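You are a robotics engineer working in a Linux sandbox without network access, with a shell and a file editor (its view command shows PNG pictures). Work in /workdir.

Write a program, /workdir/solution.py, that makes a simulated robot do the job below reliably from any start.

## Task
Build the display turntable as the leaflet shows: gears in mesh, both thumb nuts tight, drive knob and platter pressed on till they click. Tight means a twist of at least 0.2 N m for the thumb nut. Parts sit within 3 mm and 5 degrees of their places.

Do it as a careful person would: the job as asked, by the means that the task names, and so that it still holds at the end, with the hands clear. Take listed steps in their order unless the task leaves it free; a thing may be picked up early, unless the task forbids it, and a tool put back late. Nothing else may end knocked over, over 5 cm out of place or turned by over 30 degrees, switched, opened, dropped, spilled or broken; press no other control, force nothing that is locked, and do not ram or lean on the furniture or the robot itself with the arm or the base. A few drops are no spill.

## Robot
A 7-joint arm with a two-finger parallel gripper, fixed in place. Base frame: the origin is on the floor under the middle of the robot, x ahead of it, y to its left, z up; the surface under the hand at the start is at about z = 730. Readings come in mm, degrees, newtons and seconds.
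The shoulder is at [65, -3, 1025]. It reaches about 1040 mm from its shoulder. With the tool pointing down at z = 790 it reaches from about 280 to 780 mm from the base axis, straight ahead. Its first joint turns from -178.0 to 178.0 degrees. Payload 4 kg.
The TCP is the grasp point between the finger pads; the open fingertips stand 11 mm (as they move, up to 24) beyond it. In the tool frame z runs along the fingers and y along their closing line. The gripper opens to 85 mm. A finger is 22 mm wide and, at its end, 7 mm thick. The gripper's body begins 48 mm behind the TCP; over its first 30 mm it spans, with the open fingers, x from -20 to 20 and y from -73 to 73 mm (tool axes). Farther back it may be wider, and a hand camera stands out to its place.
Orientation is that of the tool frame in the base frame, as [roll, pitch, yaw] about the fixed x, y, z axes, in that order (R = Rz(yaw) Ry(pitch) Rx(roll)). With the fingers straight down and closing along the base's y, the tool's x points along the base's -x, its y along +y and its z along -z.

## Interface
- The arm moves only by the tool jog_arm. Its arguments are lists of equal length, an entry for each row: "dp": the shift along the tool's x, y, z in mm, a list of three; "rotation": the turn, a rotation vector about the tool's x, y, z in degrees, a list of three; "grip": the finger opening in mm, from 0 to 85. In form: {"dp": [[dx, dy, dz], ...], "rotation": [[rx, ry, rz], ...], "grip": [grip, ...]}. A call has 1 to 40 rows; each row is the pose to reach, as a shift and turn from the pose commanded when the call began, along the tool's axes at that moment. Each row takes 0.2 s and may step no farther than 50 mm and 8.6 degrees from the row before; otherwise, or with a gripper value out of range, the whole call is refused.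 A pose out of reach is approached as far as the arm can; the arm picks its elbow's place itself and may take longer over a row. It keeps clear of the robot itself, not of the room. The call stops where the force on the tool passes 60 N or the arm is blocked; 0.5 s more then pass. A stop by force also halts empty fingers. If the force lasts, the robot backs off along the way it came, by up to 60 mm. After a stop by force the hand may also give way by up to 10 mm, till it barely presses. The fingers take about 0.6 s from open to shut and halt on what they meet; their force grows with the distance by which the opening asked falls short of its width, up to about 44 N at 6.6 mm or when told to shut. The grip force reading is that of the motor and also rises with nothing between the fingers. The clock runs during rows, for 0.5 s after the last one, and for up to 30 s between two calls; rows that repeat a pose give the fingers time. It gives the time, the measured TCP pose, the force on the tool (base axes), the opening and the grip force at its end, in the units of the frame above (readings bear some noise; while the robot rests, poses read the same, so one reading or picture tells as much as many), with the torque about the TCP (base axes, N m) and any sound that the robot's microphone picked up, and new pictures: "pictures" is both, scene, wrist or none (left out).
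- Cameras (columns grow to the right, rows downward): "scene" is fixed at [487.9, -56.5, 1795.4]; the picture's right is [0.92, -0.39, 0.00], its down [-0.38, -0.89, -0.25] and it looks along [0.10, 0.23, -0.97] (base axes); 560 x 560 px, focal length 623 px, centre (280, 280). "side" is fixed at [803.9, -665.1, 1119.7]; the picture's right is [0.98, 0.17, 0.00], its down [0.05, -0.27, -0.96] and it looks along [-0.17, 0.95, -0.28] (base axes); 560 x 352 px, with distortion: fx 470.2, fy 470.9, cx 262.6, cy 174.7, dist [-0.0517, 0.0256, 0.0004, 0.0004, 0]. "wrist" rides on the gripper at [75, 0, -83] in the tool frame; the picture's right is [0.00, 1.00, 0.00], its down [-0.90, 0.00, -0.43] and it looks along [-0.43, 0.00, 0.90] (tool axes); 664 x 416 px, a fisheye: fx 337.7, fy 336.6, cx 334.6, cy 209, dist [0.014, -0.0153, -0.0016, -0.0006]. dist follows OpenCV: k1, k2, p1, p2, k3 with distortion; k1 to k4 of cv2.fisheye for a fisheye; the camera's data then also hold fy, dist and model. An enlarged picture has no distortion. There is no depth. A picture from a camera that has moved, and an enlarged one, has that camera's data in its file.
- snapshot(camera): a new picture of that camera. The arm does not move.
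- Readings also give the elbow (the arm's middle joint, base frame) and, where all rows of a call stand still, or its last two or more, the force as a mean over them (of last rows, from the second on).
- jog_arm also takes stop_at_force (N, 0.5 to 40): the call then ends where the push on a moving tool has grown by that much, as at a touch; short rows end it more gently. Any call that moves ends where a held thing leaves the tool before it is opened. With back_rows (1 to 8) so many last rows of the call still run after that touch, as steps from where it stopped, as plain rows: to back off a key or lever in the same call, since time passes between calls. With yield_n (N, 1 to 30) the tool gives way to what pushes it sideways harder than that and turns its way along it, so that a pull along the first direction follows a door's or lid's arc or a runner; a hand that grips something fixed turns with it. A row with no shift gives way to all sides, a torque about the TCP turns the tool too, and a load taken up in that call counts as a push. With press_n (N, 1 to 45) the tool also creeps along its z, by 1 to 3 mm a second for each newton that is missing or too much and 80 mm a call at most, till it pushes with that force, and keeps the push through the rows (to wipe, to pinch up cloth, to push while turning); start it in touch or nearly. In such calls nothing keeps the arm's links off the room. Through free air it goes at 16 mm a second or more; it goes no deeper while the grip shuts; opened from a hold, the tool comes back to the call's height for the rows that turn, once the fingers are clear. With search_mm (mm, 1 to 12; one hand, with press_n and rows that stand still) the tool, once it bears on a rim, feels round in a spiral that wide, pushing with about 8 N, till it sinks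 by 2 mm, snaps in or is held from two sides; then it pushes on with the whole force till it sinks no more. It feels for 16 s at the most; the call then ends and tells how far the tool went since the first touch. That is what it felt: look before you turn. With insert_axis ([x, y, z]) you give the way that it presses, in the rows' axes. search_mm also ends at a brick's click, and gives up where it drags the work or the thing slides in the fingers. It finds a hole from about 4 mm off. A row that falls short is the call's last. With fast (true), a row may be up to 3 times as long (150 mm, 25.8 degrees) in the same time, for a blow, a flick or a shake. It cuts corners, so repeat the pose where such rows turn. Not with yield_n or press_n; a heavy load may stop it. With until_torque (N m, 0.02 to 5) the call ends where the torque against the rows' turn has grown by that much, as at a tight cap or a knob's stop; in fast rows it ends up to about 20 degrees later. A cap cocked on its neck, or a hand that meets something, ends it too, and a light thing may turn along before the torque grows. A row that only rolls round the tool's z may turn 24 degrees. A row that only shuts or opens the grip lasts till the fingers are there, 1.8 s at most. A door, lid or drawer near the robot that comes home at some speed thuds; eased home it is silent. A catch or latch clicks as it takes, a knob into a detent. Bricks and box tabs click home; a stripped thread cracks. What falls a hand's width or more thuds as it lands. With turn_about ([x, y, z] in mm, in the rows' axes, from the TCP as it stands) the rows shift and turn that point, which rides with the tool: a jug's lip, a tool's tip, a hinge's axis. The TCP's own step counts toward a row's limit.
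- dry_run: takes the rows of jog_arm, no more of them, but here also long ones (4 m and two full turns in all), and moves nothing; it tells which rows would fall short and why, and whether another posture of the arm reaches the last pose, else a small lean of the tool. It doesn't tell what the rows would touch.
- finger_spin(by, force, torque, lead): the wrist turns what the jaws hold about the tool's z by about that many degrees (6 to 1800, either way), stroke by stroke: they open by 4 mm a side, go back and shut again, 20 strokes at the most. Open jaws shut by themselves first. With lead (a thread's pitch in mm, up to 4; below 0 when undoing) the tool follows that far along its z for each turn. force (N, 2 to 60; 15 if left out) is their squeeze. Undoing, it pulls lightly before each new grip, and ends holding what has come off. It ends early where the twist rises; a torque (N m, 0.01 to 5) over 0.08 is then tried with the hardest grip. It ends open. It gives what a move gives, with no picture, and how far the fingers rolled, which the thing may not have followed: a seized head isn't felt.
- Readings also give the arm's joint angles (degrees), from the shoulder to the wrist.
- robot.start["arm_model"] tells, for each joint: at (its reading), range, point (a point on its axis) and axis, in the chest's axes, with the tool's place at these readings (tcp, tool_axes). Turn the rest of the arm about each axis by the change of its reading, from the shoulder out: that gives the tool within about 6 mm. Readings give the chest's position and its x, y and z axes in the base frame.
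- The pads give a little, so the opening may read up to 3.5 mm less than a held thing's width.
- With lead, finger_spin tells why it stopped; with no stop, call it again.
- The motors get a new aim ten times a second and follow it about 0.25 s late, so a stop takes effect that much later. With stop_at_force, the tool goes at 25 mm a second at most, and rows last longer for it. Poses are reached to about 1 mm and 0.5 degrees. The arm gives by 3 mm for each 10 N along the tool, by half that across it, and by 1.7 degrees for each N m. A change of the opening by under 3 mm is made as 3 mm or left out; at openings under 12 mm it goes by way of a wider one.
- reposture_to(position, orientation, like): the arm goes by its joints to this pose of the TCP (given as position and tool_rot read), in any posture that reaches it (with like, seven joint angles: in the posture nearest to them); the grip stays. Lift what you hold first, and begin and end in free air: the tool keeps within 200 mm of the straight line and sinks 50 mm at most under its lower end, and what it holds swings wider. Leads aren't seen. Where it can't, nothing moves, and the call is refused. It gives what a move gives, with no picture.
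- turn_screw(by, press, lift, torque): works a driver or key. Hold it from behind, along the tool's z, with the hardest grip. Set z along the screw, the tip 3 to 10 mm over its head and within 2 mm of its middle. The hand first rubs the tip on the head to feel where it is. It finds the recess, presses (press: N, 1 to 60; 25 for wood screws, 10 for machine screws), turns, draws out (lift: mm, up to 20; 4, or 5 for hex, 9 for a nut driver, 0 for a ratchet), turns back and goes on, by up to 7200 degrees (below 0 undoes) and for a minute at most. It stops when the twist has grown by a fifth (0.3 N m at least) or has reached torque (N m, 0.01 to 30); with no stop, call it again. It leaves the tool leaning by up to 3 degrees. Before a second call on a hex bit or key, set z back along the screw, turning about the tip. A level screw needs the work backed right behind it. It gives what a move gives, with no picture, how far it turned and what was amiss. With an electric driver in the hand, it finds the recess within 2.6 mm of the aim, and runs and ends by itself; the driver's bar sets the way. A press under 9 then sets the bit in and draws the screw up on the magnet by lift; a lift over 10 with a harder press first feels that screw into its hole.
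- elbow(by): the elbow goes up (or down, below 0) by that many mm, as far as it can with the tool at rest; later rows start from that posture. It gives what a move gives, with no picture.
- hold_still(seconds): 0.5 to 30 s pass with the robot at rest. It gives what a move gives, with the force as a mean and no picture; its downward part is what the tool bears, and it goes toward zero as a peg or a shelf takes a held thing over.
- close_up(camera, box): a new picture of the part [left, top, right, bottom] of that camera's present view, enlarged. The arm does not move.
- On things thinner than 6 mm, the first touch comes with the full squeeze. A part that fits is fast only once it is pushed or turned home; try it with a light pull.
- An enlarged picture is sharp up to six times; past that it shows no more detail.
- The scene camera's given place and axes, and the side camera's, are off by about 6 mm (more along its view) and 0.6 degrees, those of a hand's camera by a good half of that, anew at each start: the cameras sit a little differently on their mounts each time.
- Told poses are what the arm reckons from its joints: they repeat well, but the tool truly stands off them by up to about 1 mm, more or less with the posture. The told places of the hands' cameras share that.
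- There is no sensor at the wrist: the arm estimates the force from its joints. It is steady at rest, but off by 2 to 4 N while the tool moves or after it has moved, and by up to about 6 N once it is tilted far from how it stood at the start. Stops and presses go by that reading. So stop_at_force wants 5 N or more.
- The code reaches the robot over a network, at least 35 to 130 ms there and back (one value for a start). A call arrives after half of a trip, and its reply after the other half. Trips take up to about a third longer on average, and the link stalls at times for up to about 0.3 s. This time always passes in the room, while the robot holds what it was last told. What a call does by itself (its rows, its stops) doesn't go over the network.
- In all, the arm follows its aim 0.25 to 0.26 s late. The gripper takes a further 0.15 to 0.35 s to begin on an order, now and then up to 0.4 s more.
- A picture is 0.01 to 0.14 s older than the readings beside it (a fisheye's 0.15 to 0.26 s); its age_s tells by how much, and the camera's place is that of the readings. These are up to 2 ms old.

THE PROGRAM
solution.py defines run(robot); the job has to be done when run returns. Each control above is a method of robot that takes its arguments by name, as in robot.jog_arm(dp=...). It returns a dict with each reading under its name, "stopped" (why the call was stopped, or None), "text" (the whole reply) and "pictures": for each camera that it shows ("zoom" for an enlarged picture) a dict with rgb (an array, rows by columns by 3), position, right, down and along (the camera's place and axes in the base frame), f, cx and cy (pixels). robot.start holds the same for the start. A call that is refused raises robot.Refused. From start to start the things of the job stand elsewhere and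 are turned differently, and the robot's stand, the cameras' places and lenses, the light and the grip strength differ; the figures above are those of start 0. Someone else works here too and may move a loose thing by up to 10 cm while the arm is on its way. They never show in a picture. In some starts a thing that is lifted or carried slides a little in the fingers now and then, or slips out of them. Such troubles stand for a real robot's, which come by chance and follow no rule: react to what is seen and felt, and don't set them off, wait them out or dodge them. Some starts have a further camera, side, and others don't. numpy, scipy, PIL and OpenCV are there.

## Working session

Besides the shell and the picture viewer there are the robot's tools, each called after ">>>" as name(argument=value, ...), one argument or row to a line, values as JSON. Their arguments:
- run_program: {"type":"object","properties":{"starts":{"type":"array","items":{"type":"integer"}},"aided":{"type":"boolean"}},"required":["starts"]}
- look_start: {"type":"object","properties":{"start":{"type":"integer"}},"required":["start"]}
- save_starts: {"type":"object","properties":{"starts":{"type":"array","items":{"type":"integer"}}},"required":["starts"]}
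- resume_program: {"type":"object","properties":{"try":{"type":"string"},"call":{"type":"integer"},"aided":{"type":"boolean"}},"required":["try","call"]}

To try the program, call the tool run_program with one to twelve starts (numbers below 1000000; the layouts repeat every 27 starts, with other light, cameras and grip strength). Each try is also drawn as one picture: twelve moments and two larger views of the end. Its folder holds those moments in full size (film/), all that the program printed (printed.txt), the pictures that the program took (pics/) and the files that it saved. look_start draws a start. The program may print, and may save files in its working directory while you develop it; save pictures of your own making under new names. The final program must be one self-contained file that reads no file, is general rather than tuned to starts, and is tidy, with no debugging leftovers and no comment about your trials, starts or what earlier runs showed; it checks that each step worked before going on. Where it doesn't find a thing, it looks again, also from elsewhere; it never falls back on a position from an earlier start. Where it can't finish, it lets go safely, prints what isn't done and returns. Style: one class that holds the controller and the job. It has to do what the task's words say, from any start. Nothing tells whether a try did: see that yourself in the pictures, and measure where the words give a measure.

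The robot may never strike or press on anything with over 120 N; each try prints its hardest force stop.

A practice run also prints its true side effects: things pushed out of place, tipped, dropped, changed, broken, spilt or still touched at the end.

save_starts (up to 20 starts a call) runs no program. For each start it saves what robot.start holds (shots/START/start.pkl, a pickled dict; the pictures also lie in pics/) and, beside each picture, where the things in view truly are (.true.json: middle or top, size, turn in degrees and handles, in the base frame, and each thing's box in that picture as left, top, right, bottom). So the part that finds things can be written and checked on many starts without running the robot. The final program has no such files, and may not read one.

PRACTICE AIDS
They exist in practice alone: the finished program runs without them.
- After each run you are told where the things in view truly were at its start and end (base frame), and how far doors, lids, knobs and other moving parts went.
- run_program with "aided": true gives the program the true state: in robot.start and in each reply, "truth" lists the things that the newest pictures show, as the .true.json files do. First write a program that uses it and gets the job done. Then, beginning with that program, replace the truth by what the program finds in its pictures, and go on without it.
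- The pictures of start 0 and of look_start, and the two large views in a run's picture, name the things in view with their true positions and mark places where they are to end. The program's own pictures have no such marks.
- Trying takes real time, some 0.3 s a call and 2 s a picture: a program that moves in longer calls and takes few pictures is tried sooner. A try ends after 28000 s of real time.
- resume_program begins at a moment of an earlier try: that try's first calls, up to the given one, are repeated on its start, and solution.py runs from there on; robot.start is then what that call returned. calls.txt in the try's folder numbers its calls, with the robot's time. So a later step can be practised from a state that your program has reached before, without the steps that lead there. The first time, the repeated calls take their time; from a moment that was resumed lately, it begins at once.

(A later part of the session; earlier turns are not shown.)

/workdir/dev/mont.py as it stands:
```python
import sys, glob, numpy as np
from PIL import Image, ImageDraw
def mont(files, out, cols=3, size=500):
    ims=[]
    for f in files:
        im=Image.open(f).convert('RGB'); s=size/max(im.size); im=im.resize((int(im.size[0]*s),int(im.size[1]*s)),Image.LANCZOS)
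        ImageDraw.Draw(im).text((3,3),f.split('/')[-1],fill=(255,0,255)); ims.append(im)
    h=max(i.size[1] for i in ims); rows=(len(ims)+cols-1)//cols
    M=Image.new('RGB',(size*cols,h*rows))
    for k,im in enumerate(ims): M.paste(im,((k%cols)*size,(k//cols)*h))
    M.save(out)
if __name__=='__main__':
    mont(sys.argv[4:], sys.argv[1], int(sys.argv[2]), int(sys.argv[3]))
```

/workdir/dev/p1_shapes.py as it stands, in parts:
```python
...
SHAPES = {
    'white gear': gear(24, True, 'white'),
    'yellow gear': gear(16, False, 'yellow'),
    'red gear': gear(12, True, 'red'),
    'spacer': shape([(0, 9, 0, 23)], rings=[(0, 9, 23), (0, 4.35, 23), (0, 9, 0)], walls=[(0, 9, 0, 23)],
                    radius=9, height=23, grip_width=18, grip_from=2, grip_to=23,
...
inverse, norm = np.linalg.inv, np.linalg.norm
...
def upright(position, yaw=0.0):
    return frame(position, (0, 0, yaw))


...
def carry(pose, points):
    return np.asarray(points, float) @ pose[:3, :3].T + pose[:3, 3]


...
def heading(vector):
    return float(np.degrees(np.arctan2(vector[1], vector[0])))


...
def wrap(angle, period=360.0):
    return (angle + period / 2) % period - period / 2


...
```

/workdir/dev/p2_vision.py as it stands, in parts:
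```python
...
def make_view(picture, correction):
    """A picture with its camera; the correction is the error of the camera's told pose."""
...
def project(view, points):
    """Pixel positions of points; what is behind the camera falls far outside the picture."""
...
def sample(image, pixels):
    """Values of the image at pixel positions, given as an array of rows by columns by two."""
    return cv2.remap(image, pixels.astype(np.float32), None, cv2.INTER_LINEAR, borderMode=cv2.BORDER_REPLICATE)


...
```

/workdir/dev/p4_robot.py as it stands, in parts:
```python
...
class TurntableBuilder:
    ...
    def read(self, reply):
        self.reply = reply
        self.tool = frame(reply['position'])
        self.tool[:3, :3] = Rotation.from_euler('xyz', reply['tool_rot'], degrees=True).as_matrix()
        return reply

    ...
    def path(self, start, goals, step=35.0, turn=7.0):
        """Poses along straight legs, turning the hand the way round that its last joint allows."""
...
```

```bash
cd /workdir && grep -v -E '^(clock|position|tool_rot|force|opening|grasp_force|joint angles|elbow|chest|joints allow)' runs/009_start0/printed.txt | cut -c1-260 | head -190
```

```text
dict_keys(['stopped', 'text', 'clock', 'position', 'tool_rot', 'force', 'mean force', 'torque', 'opening', 'grasp_force', 'joint angles', 'elbow', "joints allow a turn about the tool's z of", 'chest position', 'chest axes', 'truth', 'pictures', 'arm_model'])
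  #3 jog_arm dp=31 grip=36 -> [735.7, 218.9, 861.3] F[-1.4, -1.5, -0.8] Tz0.06 w35.5 q[18, 70, 0, 20, -1, 90, 42] t352.4  
  #4 jog_arm dp=10 grip=36 stop_at_force=8 -> [735.4, 219.8, 803.8] F[-0.3, -2.6, -0.4] Tz0.08 w36.0 q[18, 71, 0, 27, -1, 82, 42] t355.7  
  #5 finger_spin by=720 torque=0.35 lead=1.25 -> [736.1, 218.4, 803.0] F[0.0, -1.6, 0.1] Tz0.07 w39.3 q[21, 72, 17, 27, -16, 83, -109] t387.7 the twist at the wrist rose to the torque asked for ['fingers rolled: 355.0', 'strokes: 4', 'stopped: the twist at the
[5] spun (-103.65 0.32 70.84 | yaw 114.90 tip -0.31 0.19)
mean force: [-0.02, -1.54, 0.06]
torque: [0.24, 0.04, 0.07]
fingers rolled: 355.0
strokes: 4
stopped: the twist at the wrist rose to the torque asked for
['stopped', 'text', 'clock', 'position', 'tool_rot', 'force', 'mean force', 'torque', 'opening', 'grasp_force', 'joint angles', 'elbow', 'chest position', 'chest axes', 'fingers rolled', 'strokes', 'truth', 'pictures']
  #7 jog_arm dp=3 grip=0.00 -> [736.1, 218.4, 803.0] F[0.8, -1.8, 0.1] Tz0.01 w24.0 q[21, 72, 17, 27, -16, 83, -109] t389.5  
  #8 hold_still seconds=0.50 -> [736.1, 218.4, 803.0] F[-0.4, -1.2, 0.8] Tz0.07 w24.0 q[21, 72, 17, 27, -16, 83, -109] t390.6  
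[0.15, 0.13, 0.07]
  #9 jog_arm dp=2 grip=0.00 until_torque=0.30 -> [736.1, 218.4, 803.0] F[-0.1, -1.5, 0.3] Tz0.2 w24.0 q[21, 72, 17, 27, -16, 83, -109] t391.5  
[0.18, 0.12, 0.2] [179.8, 0.3, -95.4]
  #10 jog_arm dp=2 grip=0.00 until_torque=0.30 -> [736.1, 218.4, 803.0] F[-0.8, -1.7, 0.9] Tz0.29 w24.0 q[21, 72, 17, 27, -16, 82, -109] t392.5  
[0.18, 0.03, 0.29] [179.8, 0.3, -95.7]
  #11 jog_arm dp=2 grip=0.00 until_torque=0.30 -> [736.1, 218.5, 803.0] F[0.2, -1.7, -0.1] Tz0.32 w24.0 q[21, 72, 17, 27, -16, 82, -110] t393.4  
[0.24, 0.11, 0.32] [179.9, 0.3, -96.4]
  #12 jog_arm dp=2 grip=0.00 until_torque=0.30 -> [736.0, 218.5, 803.0] F[0.5, -1.6, 0.0] Tz0.31 w24.0 q[21, 72, 17, 27, -16, 82, -110] t394.4  
[0.23, 0.08, 0.31] [179.9, 0.4, -96.6]
  #13 jog_arm dp=3 grip=36.00 -> [736.1, 218.5, 803.1] F[0.2, -1.5, 0.1] Tz0.03 w36.0 q[21, 72, 17, 27, -17, 82, -110] t395.9  
[0.24, 0.04, 0.03] [179.9, 0.4, -97.1]
  #14 jog_arm dp=7 grip=36.00 -> [735.9, 218.4, 873.1] F[0.5, -1.4, -1.0] Tz0.02 w36.0 q[20, 70, 17, 17, -16, 93, -112] t397.9  
[14] plan thumb nut 8.59 0 32.59 42
  #15 jog_arm dp=19 grip=42.00 -> [640.5, 88.3, 838.6] F[-0.9, -2.3, 0.4] Tz0.12 w42.0 q[6, 48, -4, 71, 4, 60, -3] t402.3  
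[16] loose thumb nut <(639.48 87.33 731.35 | yaw -0.02 tip 3.41 0.70) sup 0.84 n 116>
  #17 jog_arm dp=3 grip=42.00 -> [641.0, 87.7, 788.1] F[0.0, -0.5, -1.4] Tz0.06 w42.0 q[7, 55, -4, 68, 4, 60, -2] t403.6  
  #18 jog_arm dp=10 grip=42.00 stop_at_force=8 -> [640.5, 87.8, 758.5] F[0.7, -0.9, -1.2] Tz0.03 w42.0 q[7, 57, -4, 69, 4, 57, -2] t406.2  
  #19 jog_arm dp=3 grip=0.00 -> [640.7, 87.8, 759.0] F[0.8, -1.0, -0.6] Tz0.03 w24.5 q[7, 57, -4, 69, 4, 57, -2] t408.1  
  #20 jog_arm dp=7 grip=0.00 -> [640.5, 87.8, 839.0] F[-0.4, -1.0, -2.9] Tz0.1 w24.5 q[7, 51, -4, 66, 3, 66, -2] t410.0  
  #21 jog_arm dp=11 grip=0.00 -> [529.4, 274.1, 842.0] F[-0.9, -2.4, -2.5] Tz0.01 w24.0 q[21, 44, -16, 82, 14, 56, 19] t412.8  
[22] held thumb nut <(530.03 274.67 814.61 | yaw 51.39 tip -1.22 -1.85) sup 0.79 n 90> (0.86 0.26 27.39 | yaw 8.51 tip 2.31 0.13) (0.37 0.00 27.68 | yaw 8.51 tip -0.08 0.19)
[23] base <(647.39 271.02 732.16 | yaw 149.93 tip 0.00 0.00) sup 0.87 n 109>
  #24 jog_arm dp=3 grip=0.00 -> [558.1, 322.9, 830.9] F[-0.4, -1.9, -1.7] Tz0.12 w24.0 q[26, 52, -15, 66, 14, 65, 18] t414.2  
  #25 jog_arm dp=5 grip=0.00 -> [558.7, 323.5, 821.1] F[-0.2, -2.3, -1.7] Tz0.14 w24.0 q[26, 53, -15, 67, 14, 64, 18] t415.8  
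[25] hover (102.84 -0.74 61.54 | yaw -98.54 tip 0.03 0.01)
  #26 jog_arm dp=12 grip=0.00 stop_at_force=8 -> [558.0, 322.3, 810.4] F[-1.1, -2.9, -0.7] Tz0.09 w24.0 q[26, 54, -15, 67, 14, 63, 17] t418.0 stopped in row 8: the force on the tool changed by as much as was asked; the commanded pose now lies on the row's line
[26] down (102.84 0.84 50.84 | yaw -98.64 tip 0.02 -0.39)
torque: [0.31, -0.12, 0.09]
stopped in row 8: the force on the tool changed by as much as was asked; the commanded pose now lies on the row's line, as far along as the tool got
  #27 finger_spin by=1800 torque=0.35 lead=1.25 force=10 -> [559.2, 323.6, 807.7] F[-1.8, -0.2, -1.3] Tz0.1 w36.0 q[50, 56, 36, 69, -31, 66, -164] t480.7  ['fingers rolled: 930.0', 'strokes: 6']
[27] spun (102.67 -1.32 75.54 | yaw 59.77 tip -0.01 -2.19)
mean force: [-1.71, -0.47, -1.33]
torque: [-0.02, -0.07, 0.1]
fingers rolled: 930.0
strokes: 6
['stopped', 'text', 'clock', 'position', 'tool_rot', 'force', 'mean force', 'torque', 'opening', 'grasp_force', 'joint angles', 'elbow', 'chest position', 'chest axes', 'fingers rolled', 'strokes', 'truth', 'pictures']
  #28 finger_spin by=1800 torque=0.35 lead=1.00 force=10 -> [558.8, 323.4, 805.1] F[0.0, -2.2, -1.8] Tz0.09 w36.0 q[50, 57, 37, 69, -32, 66, -163] t552.8  ['fingers rolled: 900.0', 'strokes: 6']
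[28] spun (102.91 -0.94 72.94 | yaw 59.57 tip -0.15 -2.23)
mean force: [0.09, -2.22, -1.76]
torque: [0.29, -0.03, 0.09]
fingers rolled: 900.0
strokes: 6
['stopped', 'text', 'clock', 'position', 'tool_rot', 'force', 'mean force', 'torque', 'opening', 'grasp_force', 'joint angles', 'elbow', 'chest position', 'chest axes', 'fingers rolled', 'strokes', 'truth', 'pictures']
  #29 jog_arm dp=40 grip=36 -> [558.8, 322.0, 802.9] F[-2.0, 0.4, -0.8] Tz0.06 w36.0 q[19, 56, -30, 70, 28, 62, 75] t561.3  
  #30 jog_arm dp=14 grip=36 -> [558.5, 321.7, 802.7] F[-0.5, -0.9, 0.5] Tz0.04 w36.0 q[12, 61, -47, 70, 44, 67, 149] t564.7  
  #31 finger_spin by=1800 torque=0.35 lead=0.50 force=10 -> [558.5, 323.0, 801.9] F[0.4, -1.0, -1.6] Tz0.08 w36.0 q[24, 54, -17, 71, 17, 58, 36] t602.7 the twist at the wrist rose to the torque asked for ['fingers rolled: 363.0', 'strokes: 5', 'stopped: the tw
[31] spun (102.97 -0.45 69.74 | yaw -70.13 tip 0.03 -0.09)
mean force: [0.46, -1.04, -1.62]
torque: [0.34, 0.01, 0.08]
fingers rolled: 363.0
strokes: 5
stopped: the twist at the wrist rose to the torque asked for
['stopped', 'text', 'clock', 'position', 'tool_rot', 'force', 'mean force', 'torque', 'opening', 'grasp_force', 'joint angles', 'elbow', 'chest position', 'chest axes', 'fingers rolled', 'strokes', 'truth', 'pictures']
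  #32 jog_arm dp=3 grip=35.00 -> [558.5, 323.0, 802.0] F[0.4, -1.1, -1.5] Tz0.08 w36.0 q[24, 54, -17, 71, 17, 58, 36] t603.8  
  #33 jog_arm dp=7 grip=35.00 -> [558.7, 323.1, 872.2] F[0.8, -0.9, -0.6] Tz0.15 w36.0 q[24, 49, -18, 67, 15, 67, 37] t605.8  
[33] plan drive knob 0.38 8 38.54 52
  #34 jog_arm dp=16 grip=52.00 -> [776.0, 4.7, 842.6] F[0.0, -1.5, -1.0] Tz0.0 w52.0 q[0, 61, 0, 44, 1, 67, 0] t609.5  
[35] loose drive knob <(778.67 5.89 732.12 | yaw 0.14 tip 4.12 -3.78) sup 0.89 n 151>
  #36 jog_arm dp=3 grip=52.00 -> [779.6, 4.8, 790.6] F[0.7, -0.8, -0.1] Tz0.05 w52.0 q[-2, 69, -2, 35, -2, 72, 2] t610.9  
  #37 jog_arm dp=10 grip=52.00 stop_at_force=8 -> [779.1, 4.2, 759.7] F[-0.6, -0.4, 0.8] Tz0.13 w52.0 q[-2, 71, -2, 36, -2, 69, 2] t613.5  
  #38 jog_arm dp=3 grip=0.00 -> [779.2, 4.3, 760.0] F[-0.7, -0.5, 1.0] Tz0.16 w35.5 q[-2, 71, -2, 36, -2, 69, 2] t615.0  
  #39 jog_arm dp=7 grip=0.00 -> [779.3, 3.7, 842.6] F[0.8, -0.2, -2.3] Tz0.1 w35.5 q[-2, 67, -2, 31, -2, 79, 2] t617.0  
[40] held drive knob <(778.40 5.48 814.54 | yaw 0.14 tip 4.15 -4.19) sup 0.91 n 134> (-2.86 0.22 27.98 | yaw 0.35 tip -8.12 -0.13) (-2.47 0.00 27.82 | yaw 0.35 tip -8.10 0.28)
  #41 jog_arm dp=20 grip=0.00 -> [478.3, 299.4, 772.0] F[-1.6, -1.6, -1.9] Tz0.11 w35.5 q[31, 43, -6, 101, 9, 28, -7] t621.7  
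  #42 jog_arm dp=10 grip=0.00 stop_at_force=8 -> [479.5, 299.4, 760.1] F[-0.8, -1.2, 0.6] Tz0.15 w35.5 q[32, 44, -5, 102, 9, 26, -8] t624.2  
  #43 jog_arm dp=3 grip=52.00 -> [479.3, 299.6, 759.1] F[-1.1, -1.1, -0.6] Tz0.14 w52.4 q[32, 45, -5, 102, 9, 26, -8] t625.8  
  #44 jog_arm dp=6 grip=52.00 -> [477.2, 298.3, 829.4] F[1.1, -1.8, -1.2] Tz0.08 w52.4 q[31, 37, -7, 100, 8, 35, -7] t627.6  
[44] plan drive knob 35.46 0 15.95 52
  #45 jog_arm dp=6 grip=52.00 -> [480.3, 300.0, 838.2] F[1.0, -2.1, -0.4] Tz0.06 w52.4 q[31, 41, -8, 89, 7, 51, -6] t629.4  
[46] loose drive knob <(480.43 300.20 732.11 | yaw 34.93 tip -0.11 -0.19) sup 0.94 n 154>
  #47 jog_arm dp=3 grip=52.00 -> [480.4, 300.1, 787.9] F[0.4, 1.2, -1.5] Tz0.13 w52.4 q[31, 45, -7, 91, 7, 44, -6] t630.7  
  #48 jog_arm dp=10 grip=52.00 stop_at_force=8 -> [481.0, 300.4, 758.8] F[1.2, 1.2, -1.5] Tz0.08 w52.4 q[32, 48, -6, 92, 8, 40, -6] t633.2  
  #49 jog_arm dp=3 grip=0.00 -> [481.0, 300.4, 758.9] F[1.2, 1.1, -1.8] Tz0.08 w35.5 q[32, 48, -6, 92, 8, 40, -6] t635.0  
  #50 jog_arm dp=7 grip=0.00 -> [480.5, 299.6, 838.6] F[1.0, 0.2, -1.4] Tz0.04 w35.5 q[31, 41, -8, 89, 7, 51, -6] t637.0  
  #51 jog_arm dp=10 grip=0.00 -> [669.2, 194.4, 842.5] F[-0.9, -0.2, -1.7] Tz-0.02 w35.5 q[12, 56, -13, 56, 12, 69, 35] t639.5  
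[52] held drive knob <(669.15 193.78 816.15 | yaw 59.23 tip -0.25 0.26) sup 0.92 n 125> (-0.56 -0.01 26.35 | yaw 0.37 tip -0.09 -0.25) (-0.67 0.00 26.79 | yaw 0.37 tip 0.00 -0.29)
[53] base <(646.03 270.47 732.16 | yaw 149.91 tip 0.00 0.00) sup 1.00 n 94>
  #54 jog_arm dp=3 grip=0.00 -> [695.3, 243.1, 831.6] F[-0.8, 0.9, -1.7] Tz0.04 w35.5 q[17, 64, -13, 41, 12, 76, 34] t641.0  
  #55 jog_arm dp=5 grip=0.00 -> [695.3, 242.7, 821.1] F[-0.2, -0.3, -1.3] Tz-0.01 w35.5 q[17, 64, -13, 42, 12, 75, 34] t642.5  
[55] hover (-56.68 -0.20 62.59 | yaw -90.28 tip 0.05 0.11)
  #56 jog_arm dp=13 grip=0.00 stop_at_force=8 -> [696.0, 242.2, 806.0] F[-0.1, -1.6, 2.5] Tz0.07 w35.5 q[17, 65, -13, 43, 12, 73, 34] t645.7  
[56] down (-57.58 -0.12 47.49 | yaw -90.28 tip 0.15 0.11)
torque: [0.0, -0.13, 0.07]
  #57 jog_arm dp=4 grip=0.00 -> [696.0, 242.2, 805.9] F[-0.4, -1.8, 3.7] Tz0.06 w35.5 q[17, 65, -13, 43, 12, 73, 34] t647.0  
[57] press (-57.58 -0.17 47.39 | yaw -90.28 tip 0.15 0.21) [-0.4, -1.8, 3.7]
  #58 jog_arm dp=4 grip=0.00 -> [696.2, 242.3, 805.9] F[-1.2, -2.1, 6.3] Tz0.06 w35.5 q[17, 65, -13, 43, 12, 73, 34] t648.4  
[58] press (-57.75 -0.36 47.39 | yaw -90.28 tip 0.25 0.21) [-1.2, -2.1, 6.3]
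  #59 jog_arm dp=4 grip=0.00 -> [696.4, 242.3, 805.9] F[-1.7, -2.3, 7.6] Tz0.07 w35.5 q[17, 65, -13, 43, 12, 73, 34] t649.7  
[59] press (-57.92 -0.46 47.39 | yaw -90.28 tip 0.25 0.21) [-1.7, -2.3, 7.6]
  #60 jog_arm dp=4 grip=0.00 -> [696.5, 242.6, 805.7] F[-2.8, -2.9, 10.3] Tz0.06 w35.5 q[17, 65, -13, 43, 12, 73, 34] t651.0  
[60] press (-57.86 -0.77 47.19 | yaw -90.28 tip 0.25 0.21) [-2.8, -2.9, 10.3]
  #61 jog_arm dp=4 grip=0.00 -> [696.7, 242.6, 805.7] F[-3.2, -3.0, 11.5] Tz0.06 w35.5 q[17, 65, -13, 43, 12, 73, 34] t652.4  
[61] press (-58.03 -0.87 47.19 | yaw -90.28 tip 0.25 0.21) [-3.2, -3.0, 11.5]
  #62 jog_arm dp=4 grip=0.00 -> [696.9, 242.7, 805.6] F[-3.3, -3.7, 13.7] Tz0.07 w35.5 q[17, 65, -13, 43, 12, 72, 34] t653.7  
[62] press (-58.20 -1.10 47.09 | yaw -90.38 tip 0.35 0.30) [-3.3, -3.7, 13.7]
  #63 jog_arm dp=4 grip=0.00 -> [697.0, 242.8, 805.5] F[-3.7, -3.8, 15.1] Tz0.06 w35.5 q[17, 65, -13, 43, 12, 72, 34] t655.1  
[63] press (-58.24 -1.24 46.99 | yaw -90.38 tip 0.35 0.30) [-3.7, -3.8, 15.1]
  #64 jog_arm dp=4 grip=0.00 -> [697.0, 243.0, 804.7] F[-4.3, -3.3, 16.4] Tz0.02 w35.5 q[17, 65, -13, 43, 12, 72, 34] t656.4  ['heard: snap']
[64] press (-58.09 -1.45 46.19 | yaw -90.28 tip 0.25 0.41) [-4.3, -3.3, 16.4]
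  #65 jog_arm dp=4 grip=0.00 -> [697.4, 243.3, 804.7] F[-5.6, -3.9, 17.8] Tz0.03 w35.5 q[17, 65, -13, 43, 12, 73, 34] t657.8  
[65] press (-58.24 -1.91 46.19 | yaw -90.28 tip 0.15 0.41) [-5.6, -3.9, 17.8]
['stopped', 'text', 'clock', 'position', 'tool_rot', 'force', 'mean force', 'torque', 'opening', 'grasp_force', 'joint angles', 'elbow', "joints allow a turn about the tool's z of", 'chest position', 'chest axes', 'truth', 'pictures']
[66] held drive knob <(697.08 242.48 778.52 | yaw 59.62 tip 0.68 1.64) sup 0.86 n 125> (-1.09 -0.05 26.18 | yaw 0.36 tip -2.26 -0.17) (-0.56 -0.01 26.35 | yaw 0.37 tip -0.09 -0.25)
  #67 jog_arm dp=3 grip=0.00 -> [697.5, 243.4, 804.9] F[-1.8, -2.5, -0.6] Tz0.06 w35.5 q[17, 65, -13, 42, 12, 73, 34] t659.0  
  #68 jog_arm dp=3 grip=45.00 -> [697.7, 244.5, 805.1] F[-1.6, 0.3, -2.2] Tz0.07 w45.2 q[17, 65, -13, 42, 12, 73, 34] t660.8  
  #69 jog_arm dp=7 grip=45.00 -> [697.6, 244.1, 875.2] F[0.1, -1.7, -1.6] Tz0.05 w45.2 q[17, 62, -13, 36, 11, 82, 35] t662.8  
[69] plan platter 8.65 24 41.99 40
  #70 jog_arm dp=14 grip=40.00 -> [876.5, 125.4, 854.2] F[0.1, -2.2, -0.1] Tz0.22 w40.5 q[8, 68, -5, 31, 5, 57, -1] t666.1  
[71] loose platter <(887.24 125.94 731.86 | yaw 0.00 tip -0.11 0.05) sup 0.98 n 286>
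  #72 jog_arm dp=3 grip=40.00 -> [882.5, 125.8, 796.2] F[1.5, -2.4, -0.5] Tz0.29 w40.5 q[8, 72, -4, 31, 5, 52, -2] t667.6  
  #73 jog_arm dp=10 grip=40.00 stop_at_force=8 -> [882.6, 125.9, 766.1] F[0.9, -1.3, 0.5] Tz0.09 w40.5 q[8, 74, -4, 32, 5, 50, -2] t670.2  
  #74 jog_arm dp=3 grip=0.00 -> [882.6, 125.8, 766.2] F[0.5, -1.6, 1.0] Tz0.11 w24.0 q[8, 74, -4, 32, 5, 50, -2] t672.1  
  #75 jog_arm dp=8 grip=0.00 -> [875.8, 125.1, 854.0] F[-1.2, -1.1, -1.7] Tz0.15 w24.0 q[8, 68, -4, 31, 5, 57, -2] t674.3  
[76] held platter <(880.12 125.39 819.85 | yaw 0.00 tip -0.13 0.12) sup 0.87 n 204> (-9.95 0.36 32.95 | yaw 9.39 tip -23.20 0.14) (-9.76 0.00 33.24 | yaw 9.39 tip -23.21 0.07)
  #77 jog_arm dp=20 grip=0.00 -> [476.8, 300.1, 777.6] F[-0.2, -1.7, 0.0] Tz0.22 w24.0 q[36, 39, 0, 118, 12, -1, -12] t679.0  
  #78 jog_arm dp=10 grip=0.00 stop_at_force=8 -> [476.5, 299.1, 773.9] F[0.1, -2.4, -0.9] Tz0.16 w24.0 q[36, 40, 1, 118, 12, -2, -12] t680.9 stopped in row 7: the force on the tool changed by as much as was asked; the commanded pose now lies on the row's line,
  #79 jog_arm dp=3 grip=40.00 -> [476.6, 299.0, 773.9] F[0.6, -2.6, -1.4] Tz0.21 w39.6 q[35, 40, 0, 118, 12, -2, -12] t682.5  
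  #80 jog_arm dp=6 grip=40.00 -> [470.7, 294.2, 841.7] F[1.6, -2.2, -0.7] Tz0.24 w39.6 q[32, 30, -4, 117, 12, 9, -11] t684.2  
[80] plan platter 35.62 0 16.46 40
  #81 jog_arm dp=7 grip=40.00 -> [481.3, 301.5, 851.5] F[-0.1, -2.4, 0.5] Tz0.05 w39.6 q[30, 40, -10, 87, 8, 53, -6] t686.2  
[82] loose platter <(482.27 302.55 739.57 | yaw 26.96 tip -7.59 2.10) sup 0.85 n 328>
  #83 jog_arm dp=3 grip=40.00 -> [478.5, 303.3, 802.2] F[0.5, -1.9, -0.8] Tz0.1 w39.6 q[37, 42, -4, 96, 14, 39, -15] t687.6  
  #84 jog_arm dp=10 grip=40.00 stop_at_force=8 -> [477.9, 303.6, 771.7] F[-0.1, 0.3, -1.3] Tz0.09 w39.6 q[38, 45, -3, 97, 15, 35, -16] t690.1  
  #85 jog_arm dp=3 grip=0.00 -> [478.0, 303.6, 771.9] F[0.1, 0.3, -0.9] Tz0.09 w24.0 q[38, 45, -3, 97, 15, 35, -16] t691.7  
  #86 jog_arm dp=7 grip=0.00 -> [477.7, 303.9, 852.7] F[0.9, 0.0, -2.3] Tz-0.01 w24.0 q[37, 37, -5, 94, 13, 46, -13] t693.7  
  #87 jog_arm dp=8 grip=0.00 -> [578.0, 211.0, 848.4] F[-0.2, -2.4, -3.4] Tz0.03 w24.0 q[14, 46, -16, 78, 13, 59, 29] t695.9  
[88] held platter <(578.40 210.80 815.94 | yaw 51.26 tip 0.25 0.01) sup 0.89 n 233> (0.02 0.51 32.46 | yaw 9.04 tip -0.13 -0.11) (0.01 0.00 32.63 | yaw 9.04 tip -0.06 -0.03)
[89] base <(646.91 270.77 732.16 | yaw 149.88 tip 0.00 0.00) sup 0.99 n 94>
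  #90 jog_arm dp=5 grip=0.00 -> [622.1, 285.7, 836.9] F[1.1, -2.3, -0.8] Tz0.08 w24.0 q[21, 55, -14, 59, 13, 67, 25] t697.8  
  #91 jog_arm dp=5 grip=0.00 -> [622.4, 285.7, 826.0] F[0.3, -1.3, -1.1] Tz0.1 w24.0 q[21, 56, -14, 59, 13, 66, 25] t699.4  
[91] hover (28.02 -0.64 61.38 | yaw -99.22 tip 0.19 -0.13)
  #92 jog_arm dp=13 grip=0.00 stop_at_force=8 -> [622.2, 285.6, 812.2] F[-1.6, -2.5, 5.2] Tz0.01 w24.0 q[21, 57, -14, 60, 13, 64, 25] t702.5  
[92] down (28.20 -0.45 47.58 | yaw -99.22 tip 0.09 -0.13)
torque: [0.09, 0.14, 0.01]
  #93 jog_arm dp=4 grip=0.00 -> [622.2, 285.6, 812.1] F[-2.2, -2.7, 6.7] Tz0.01 w24.0 q[21, 57, -14, 60, 13, 64, 25] t703.9  
[93] press (28.20 -0.45 47.48 | yaw -99.22 tip 0.09 -0.13) [-2.2, -2.7, 6.7]
  #94 jog_arm dp=4 grip=0.00 -> [622.3, 285.6, 812.1] F[-3.1, -3.3, 9.6] Tz0.0 w24.0 q[21, 57, -14, 60, 13, 64, 25] t705.2  
[94] press (28.11 -0.50 47.48 | yaw -99.22 tip 0.09 -0.13) [-3.1, -3.3, 9.6]
  #95 jog_arm dp=4 grip=0.00 -> [622.4, 285.7, 812.1] F[-3.6, -3.4, 10.9] Tz0.01 w24.0 q[21, 57, -14, 60, 13, 64, 25] t706.6  
[95] press (28.07 -0.64 47.48 | yaw -99.22 tip 0.09 -0.13) [-3.6, -3.4, 10.9]
  #96 jog_arm dp=4 grip=0.00 -> [622.6, 285.8, 812.0] F[-4.5, -4.0, 13.6] Tz0.0 w24.0 q[21, 57, -14, 60, 13, 64, 25] t707.9  
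[96] press (27.95 -0.88 47.38 | yaw -99.22 tip 0.09 -0.03) [-4.5, -4.0, 13.6]
  #97 jog_arm dp=4 grip=0.00 -> [622.6, 286.0, 812.0] F[-3.9, -4.4, 14.7] Tz0.0 w24.0 q[21, 57, -14, 60, 13, 64, 25] t709.3  
[97] press (28.00 -1.06 47.38 | yaw -99.22 tip 0.19 -0.03) [-3.9, -4.4, 14.7]
  #98 jog_arm dp=4 grip=0.00 -> [623.0, 286.1, 812.0] F[-5.2, -4.5, 16.3] Tz0.0 w24.0 q[21, 57, -14, 60, 13, 64, 25] t710.7  
[98] press (27.70 -1.40 47.38 | yaw -99.22 tip 0.19 0.07) [-5.2, -4.5, 16.3]
  #99 jog_arm dp=4 grip=0.00 -> [622.9, 286.1, 812.0] F[-4.0, -4.0, 18.5] Tz0.0 w24.0 q[21, 57, -14, 60, 13, 64, 25] t712.0  
[99] press (27.73 -1.41 47.39 | yaw -99.22 tip 0.29 0.17) [-4.0, -4.0, 18.5]
  #100 jog_arm dp=4 grip=0.00 -> [623.0, 286.1, 811.9] F[-4.3, -4.2, 19.8] Tz0.0 w24.0 q[21, 57, -14, 60, 13, 64, 25] t713.4  
[100] press (27.64 -1.51 47.29 | yaw -99.22 tip 0.29 0.27) [-4.3, -4.2, 19.8]
  #101 jog_arm dp=4 grip=0.00 -> [623.2, 286.4, 811.8] F[-5.3, -4.6, 22.3] Tz0.0 w24.0 q[21, 57, -14, 60, 13, 64, 25] t714.7  
[101] press (27.56 -1.87 47.19 | yaw -99.22 tip 0.39 0.26) [-5.3, -4.6, 22.3]
['stopped', 'text', 'clock', 'position', 'tool_rot', 'force', 'mean force', 'torque', 'opening', 'grasp_force', 'joint angles', 'elbow', "joints allow a turn about the tool's z of", 'chest position', 'chest axes', 'truth', 'pictures']
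[102] held platter <(623.63 286.22 779.42 | yaw 50.66 tip 0.90 0.87) sup 0.82 n 232> (-0.16 0.18 32.39 | yaw 9.03 tip -1.61 -0.83) (0.02 0.51 32.46 | yaw 9.04 tip -0.13 -0.11)
  #103 jog_arm dp=3 grip=0.00 -> [623.4, 286.6, 812.2] F[-1.8, -2.5, 0.4] Tz0.0 w24.0 q[21, 57, -14, 60, 13, 64, 25] t716.0  
  #104 jog_arm dp=3 grip=33.00 -> [624.1, 286.4, 811.7] F[1.0, -1.7, -0.8] Tz0.08 w33.7 q[21, 57, -14, 60, 14, 64, 25] t717.5  
  #105 jog_arm dp=7 grip=33.00 -> [624.1, 286.5, 881.3] F[1.4, -0.8, -2.3] Tz-0.02 w33.7 q[21, 53, -14, 56, 13, 72, 26] t719.5  
[105] plan model mount 7.91 0 41.25 48
  #106 jog_arm dp=11 grip=48.00 -> [721.2, 91.9, 839.6] F[0.6, -1.3, -2.1] Tz0.1 w48.5 q[7, 60, -3, 46, 3, 74, -2] t722.3  
[107] loose model mount <(722.25 92.49 731.44 | yaw -0.00 tip -1.43 -0.25) sup 0.81 n 172>
  #108 jog_arm dp=3 grip=48.00 -> [721.4, 92.7, 789.0] F[0.7, -1.6, -0.4] Tz0.16 w48.5 q[7, 62, -3, 51, 3, 66, -2] t723.7  
  #109 jog_arm dp=10 grip=48.00 stop_at_force=8 -> [721.8, 91.9, 759.1] F[1.5, -0.3, 2.0] Tz0.05 w48.5 q[7, 64, -3, 52, 3, 62, -2] t726.2  
  #110 jog_arm dp=3 grip=0.00 -> [721.8, 91.9, 759.1] F[1.4, 0.1, 1.9] Tz0.06 w31.3 q[7, 64, -3, 52, 3, 62, -2] t727.8  
  #111 jog_arm dp=7 grip=0.00 -> [721.6, 92.1, 838.8] F[1.1, 1.3, -1.0] Tz0.1 w31.3 q[7, 59, -3, 48, 3, 71, -2] t729.9  
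  #112 jog_arm dp=11 grip=0.00 -> [594.9, 237.9, 853.2] F[-1.8, -1.4, -0.6] Tz0.12 w31.3 q[16, 48, -15, 71, 13, 62, 27] t732.6  
[113] held model mount <(594.53 237.42 824.69 | yaw 52.10 tip -0.41 -1.17) sup 0.72 n 134> (-0.65 -0.18 28.50 | yaw 7.71 tip 1.12 -0.43) (-0.15 0.00 27.67 | yaw 7.70 tip 0.06 -0.06)
[114] base <(646.98 270.74 732.16 | yaw 149.88 tip 0.00 0.00) sup 1.00 n 72>
  #115 jog_arm dp=3 grip=0.00 -> [622.5, 286.6, 844.5] F[0.9, -0.3, -1.7] Tz0.1 w31.3 q[22, 56, -14, 56, 13, 70, 25] t734.2  
  #116 jog_arm dp=5 grip=0.00 -> [622.7, 286.8, 833.7] F[-0.1, -0.2, -2.4] Tz0.19 w31.3 q[22, 56, -14, 57, 13, 69, 25] t735.8  
[116] hover (29.15 -0.42 73.06 | yaw -97.89 tip -0.23 -0.18)
  #117 jog_arm dp=18 grip=0.00 stop_at_force=8 -> [623.5, 287.6, 812.5] F[1.3, -0.7, 3.2] Tz0.1 w31.3 q[22, 58, -14, 58, 13, 66, 25] t739.9  
[117] down (28.76 -1.71 51.85 | yaw -97.88 tip -0.03 0.22)
torque: [0.05, 0.13, 0.1]
  #118 jog_arm dp=3 grip=41.00 -> [623.4, 287.5, 812.5] F[1.1, -0.6, -2.2] Tz0.11 w41.1 q[22, 58, -14, 58, 13, 66, 25] t741.7  
  #119 jog_arm dp=7 grip=41.00 -> [622.2, 286.8, 879.4] F[0.2, -1.0, -3.8] Tz0.11 w41.1 q[22, 54, -14, 54, 13, 75, 26] t743.6  
```

View /workdir/runs/009_start0/film.png

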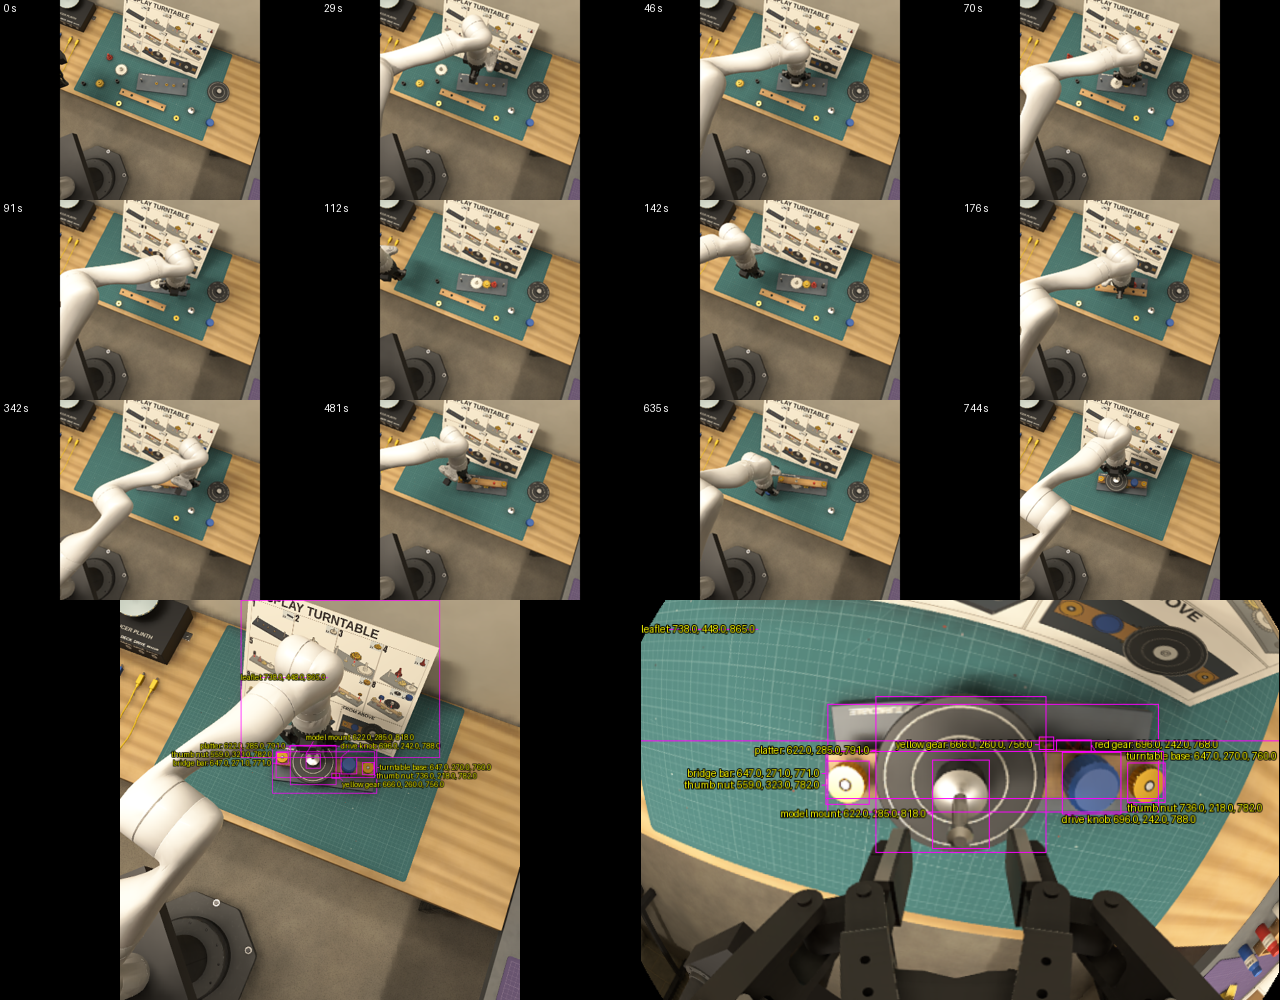

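```bash
cd /workdir
python3 - <<'E'
import sys; sys.path.insert(0,'dev')
from mont import mont
from PIL import Image, ImageDraw
fs=[f'shots/{s}/pics/000_scene.png' for s in range(20)]
M=Image.new('RGB',(400*5,400*4))
for k,f in enumerate(fs):
    im=Image.open(f).convert('RGB').resize((400,400),Image.LANCZOS); ImageDraw.Draw(im).text((3,3),str(k),fill=(255,0,255)); M.paste(im,(k%5*400,k//5*400))
M.save('/tmp/sc.png')
E
```

```text
(no output)
```

View /tmp/sc.png

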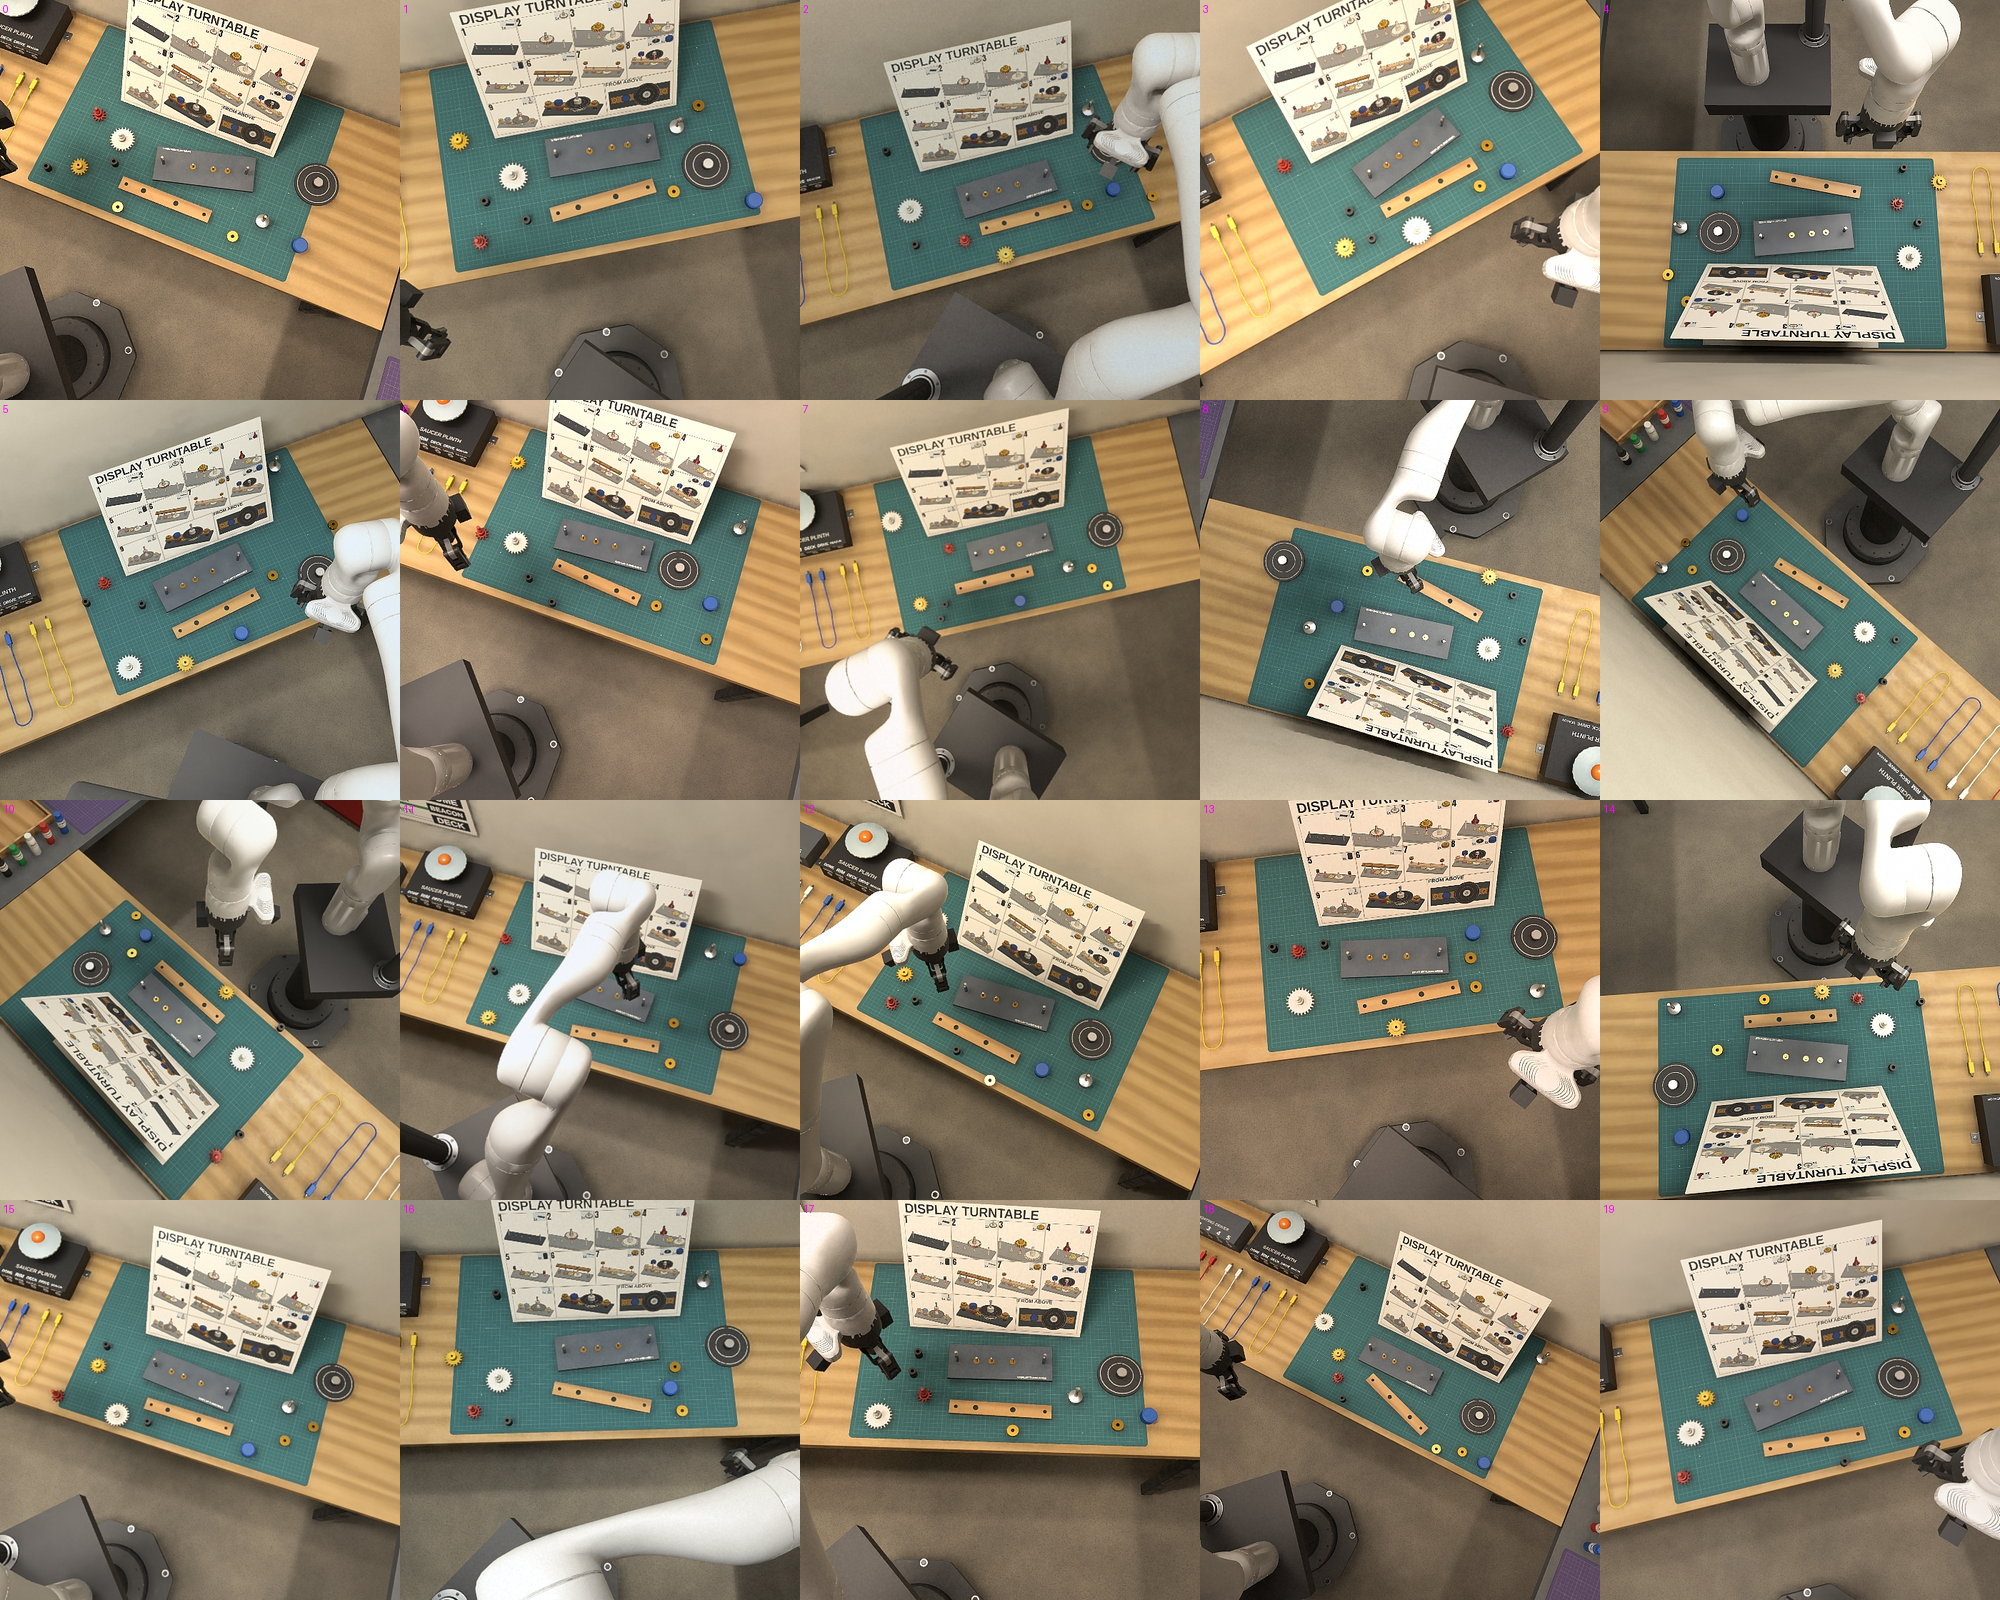

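```bash
cd /workdir && cat > dev/lib.py <<'E'
import json,glob,pickle,sys,time
import numpy as np
_src=''.join(open(f'/workdir/dev/{f}').read() for f in ('p1_shapes.py','p2_vision.py','p3_find.py') if glob.glob(f'/workdir/dev/{f}'))
exec(compile(_src,'lib','exec'))
def start(s): return pickle.load(open(f'/workdir/shots/{s}/start.pkl','rb'))
def truth(s):
    T={}
    for f in glob.glob(f'/workdir/shots/{s}/pics/000_*.true.json'):
        for t in json.load(open(f))['things']: T[(t['name'],tuple(t['centre']))]=t
    return list(T.values())
E
cat > /tmp/mat.py <<'E'
sys_path=__import__('sys').path.insert(0,'/workdir/dev')
from lib import *
for s in range(20):
    st=start(s); v=make_view(st['pictures']['scene'],np.eye(4))
    ticks=np.arange(-400,1400,3.0)
    X,Y=np.meshgrid(ticks,ticks-300); grid=np.dstack([X,Y,np.full_like(X,732)])
    px=project(v,grid); im=sample(v.smooth,px); ok=((px>1)&(px<558)).all(-1)
    r,g,b=im.transpose(2,0,1)
    m=((g-r)/(g+r+10)>0.1)&(abs(g-b)/(g+b+10)<0.16)&ok
    m=cv2.morphologyEx(m.astype(np.uint8),cv2.MORPH_OPEN,np.ones((5,5),np.uint8))
    n,lab,stats,_=cv2.connectedComponentsWithStats(m)
    keep=np.isin(lab,[i for i in range(1,n) if stats[i,4]>600])
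    (cx,cy),(w,h),a=cv2.minAreaRect(grid[keep][:,:2].astype(np.float32))
    if w<h: w,h,a=h,w,a+90
    M=upright((cx,cy,732),a)
    if M[:2,1]@M[:2,3]<0: M=M@upright((0,0,0),180)
    T=truth(s); inv=inverse(M)
    b=[t for t in T if t['name']=='turntable base'][0]
    out=f"{s} mat {cx:.0f} {cy:.0f} {w:.0f}x{h:.0f} yaw {heading(M[:3,0]):.1f} col {np.median(im[keep],0).round()} base {carry(inv,b['centre'])[:2].round()}"
    for t in T:
        if t['name'] not in SHAPES and t['name']!='turntable base' and 'lead' not in t['name'] and 'plug' not in t['name'] or t['name']=='leaflet':
            out+=f"\n      {t['name']} {carry(inv,t['centre']).round()} {t.get('size')} yaw {wrap(t.get('yaw',0)-heading(M[:3,0])):.0f}"
    P=np.array([carry(inv,t['centre'])[:2] for t in T if t['name'] in SHAPES and t['name']!='leaflet'])
    print(out,'\n      parts',P.min(0).round(),P.max(0).round())
E
python3 /tmp/mat.py
```

```text
0 mat 629 347 678x475 yaw -44.8 col [ 82. 119. 109.] base [ 67. -41.] 
      parts [-296. -210.] [347.  26.]
1 mat 543 457 677x479 yaw -45.0 col [ 70. 108. 103.] base [ 18. -37.] 
      parts [-297. -214.] [322.  44.]
2 mat 505 282 676x475 yaw -44.6 col [61. 95. 92.] base [ -8. -70.]
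      leaflet [ -1. 132. 133.] [420.0, 193.0, 265.0] yaw -0 
      parts [-285. -235.] [346. 113.]
3 mat 654 418 677x475 yaw -45.0 col [ 92. 135. 125.] base [-32. -51.] 
      parts [-293. -223.] [265.  76.]
4 mat 545 149 672x474 yaw -90.0 col [ 70. 108. 106.] base [  8. -29.]
      leaflet [ 37. 143. 133.] [420.0, 193.0, 265.0] yaw -1 
      parts [-345. -203.] [341. 137.]
5 mat 560 337 674x472 yaw -45.4 col [ 68. 110. 109.] base [-34. -21.] 
      parts [-335. -215.] [345. 201.]
6 mat 625 351 672x469 yaw -44.8 col [ 79. 117. 111.] base [-10. -25.] 
      parts [-325. -219.] [313. 133.]
7 mat 611 383 681x479 yaw -44.5 col [ 70. 104.  95.] base [ 17. -45.] 
      parts [-312. -225.] [307. 111.]
8 mat 553 415 679x477 yaw -45.0 col [ 70. 107. 104.] base [ -4. -24.]
      leaflet [-59. 151. 133.] [420.0, 193.0, 265.0] yaw -2 
      parts [-325. -221.] [349. 164.]
9 mat 636 58 669x471 yaw -90.0 col [ 69. 107. 102.] base [ 14. -20.]
      leaflet [ 12. 152. 133.] [420.0, 193.0, 265.0] yaw 0 
      parts [-330. -176.] [356. 126.]
10 mat 597 310 670x471 yaw -45.0 col [63. 98. 95.] base [-11. -70.]
      leaflet [-51. 105. 133.] [420.0, 193.0, 265.0] yaw -1 
      parts [-344. -241.] [298. 105.]
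11 mat 527 375 674x471 yaw -44.6 col [ 69. 105. 101.] base [  1. -37.]
      leaflet [-40. 143. 133.] [420.0, 193.0, 265.0] yaw 3 
      parts [-324. -194.] [341. 169.]
12 mat 607 306 671x474 yaw -44.6 col [ 67. 100.  91.] base [-14. -46.]
      leaflet [  2. 144. 133.] [420.0, 193.0, 265.0] yaw -0 
      parts [-290. -244.] [294.  85.]
13 mat 537 464 675x476 yaw -44.8 col [ 74. 107.  99.] base [-27. -66.] 
      parts [-304. -231.] [307.  -8.]
14 mat 569 357 677x475 yaw -44.8 col [ 68. 106. 102.] base [ -5. -65.]
      leaflet [  1. 119. 133.] [420.0, 193.0, 265.0] yaw 1 
      parts [-332. -230.] [302. 102.]
15 mat 603 381 675x473 yaw -45.0 col [ 76. 118. 114.] base [-27. -58.] 
      parts [-351. -209.] [341.  57.]
16 mat 601 393 672x475 yaw -45.0 col [ 69. 112. 111.] base [ 42. -38.] 
      parts [-332. -217.] [343. 134.]
17 mat 674 310 668x469 yaw -45.0 col [ 72. 107.  99.] base [ -3. -41.]
      leaflet [-17. 141. 133.] [420.0, 193.0, 265.0] yaw -2 
      parts [-352. -211.] [342.  12.]
18 mat 637 420 677x475 yaw -44.6 col [ 71. 104.  98.] base [-30. -41.] 
      parts [-311. -224.] [350. 169.]
19 mat 613 457 673x472 yaw -44.4 col [ 73. 111. 107.] base [-19. -60.] 
      parts [-318. -246.] [285. 103.]
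```

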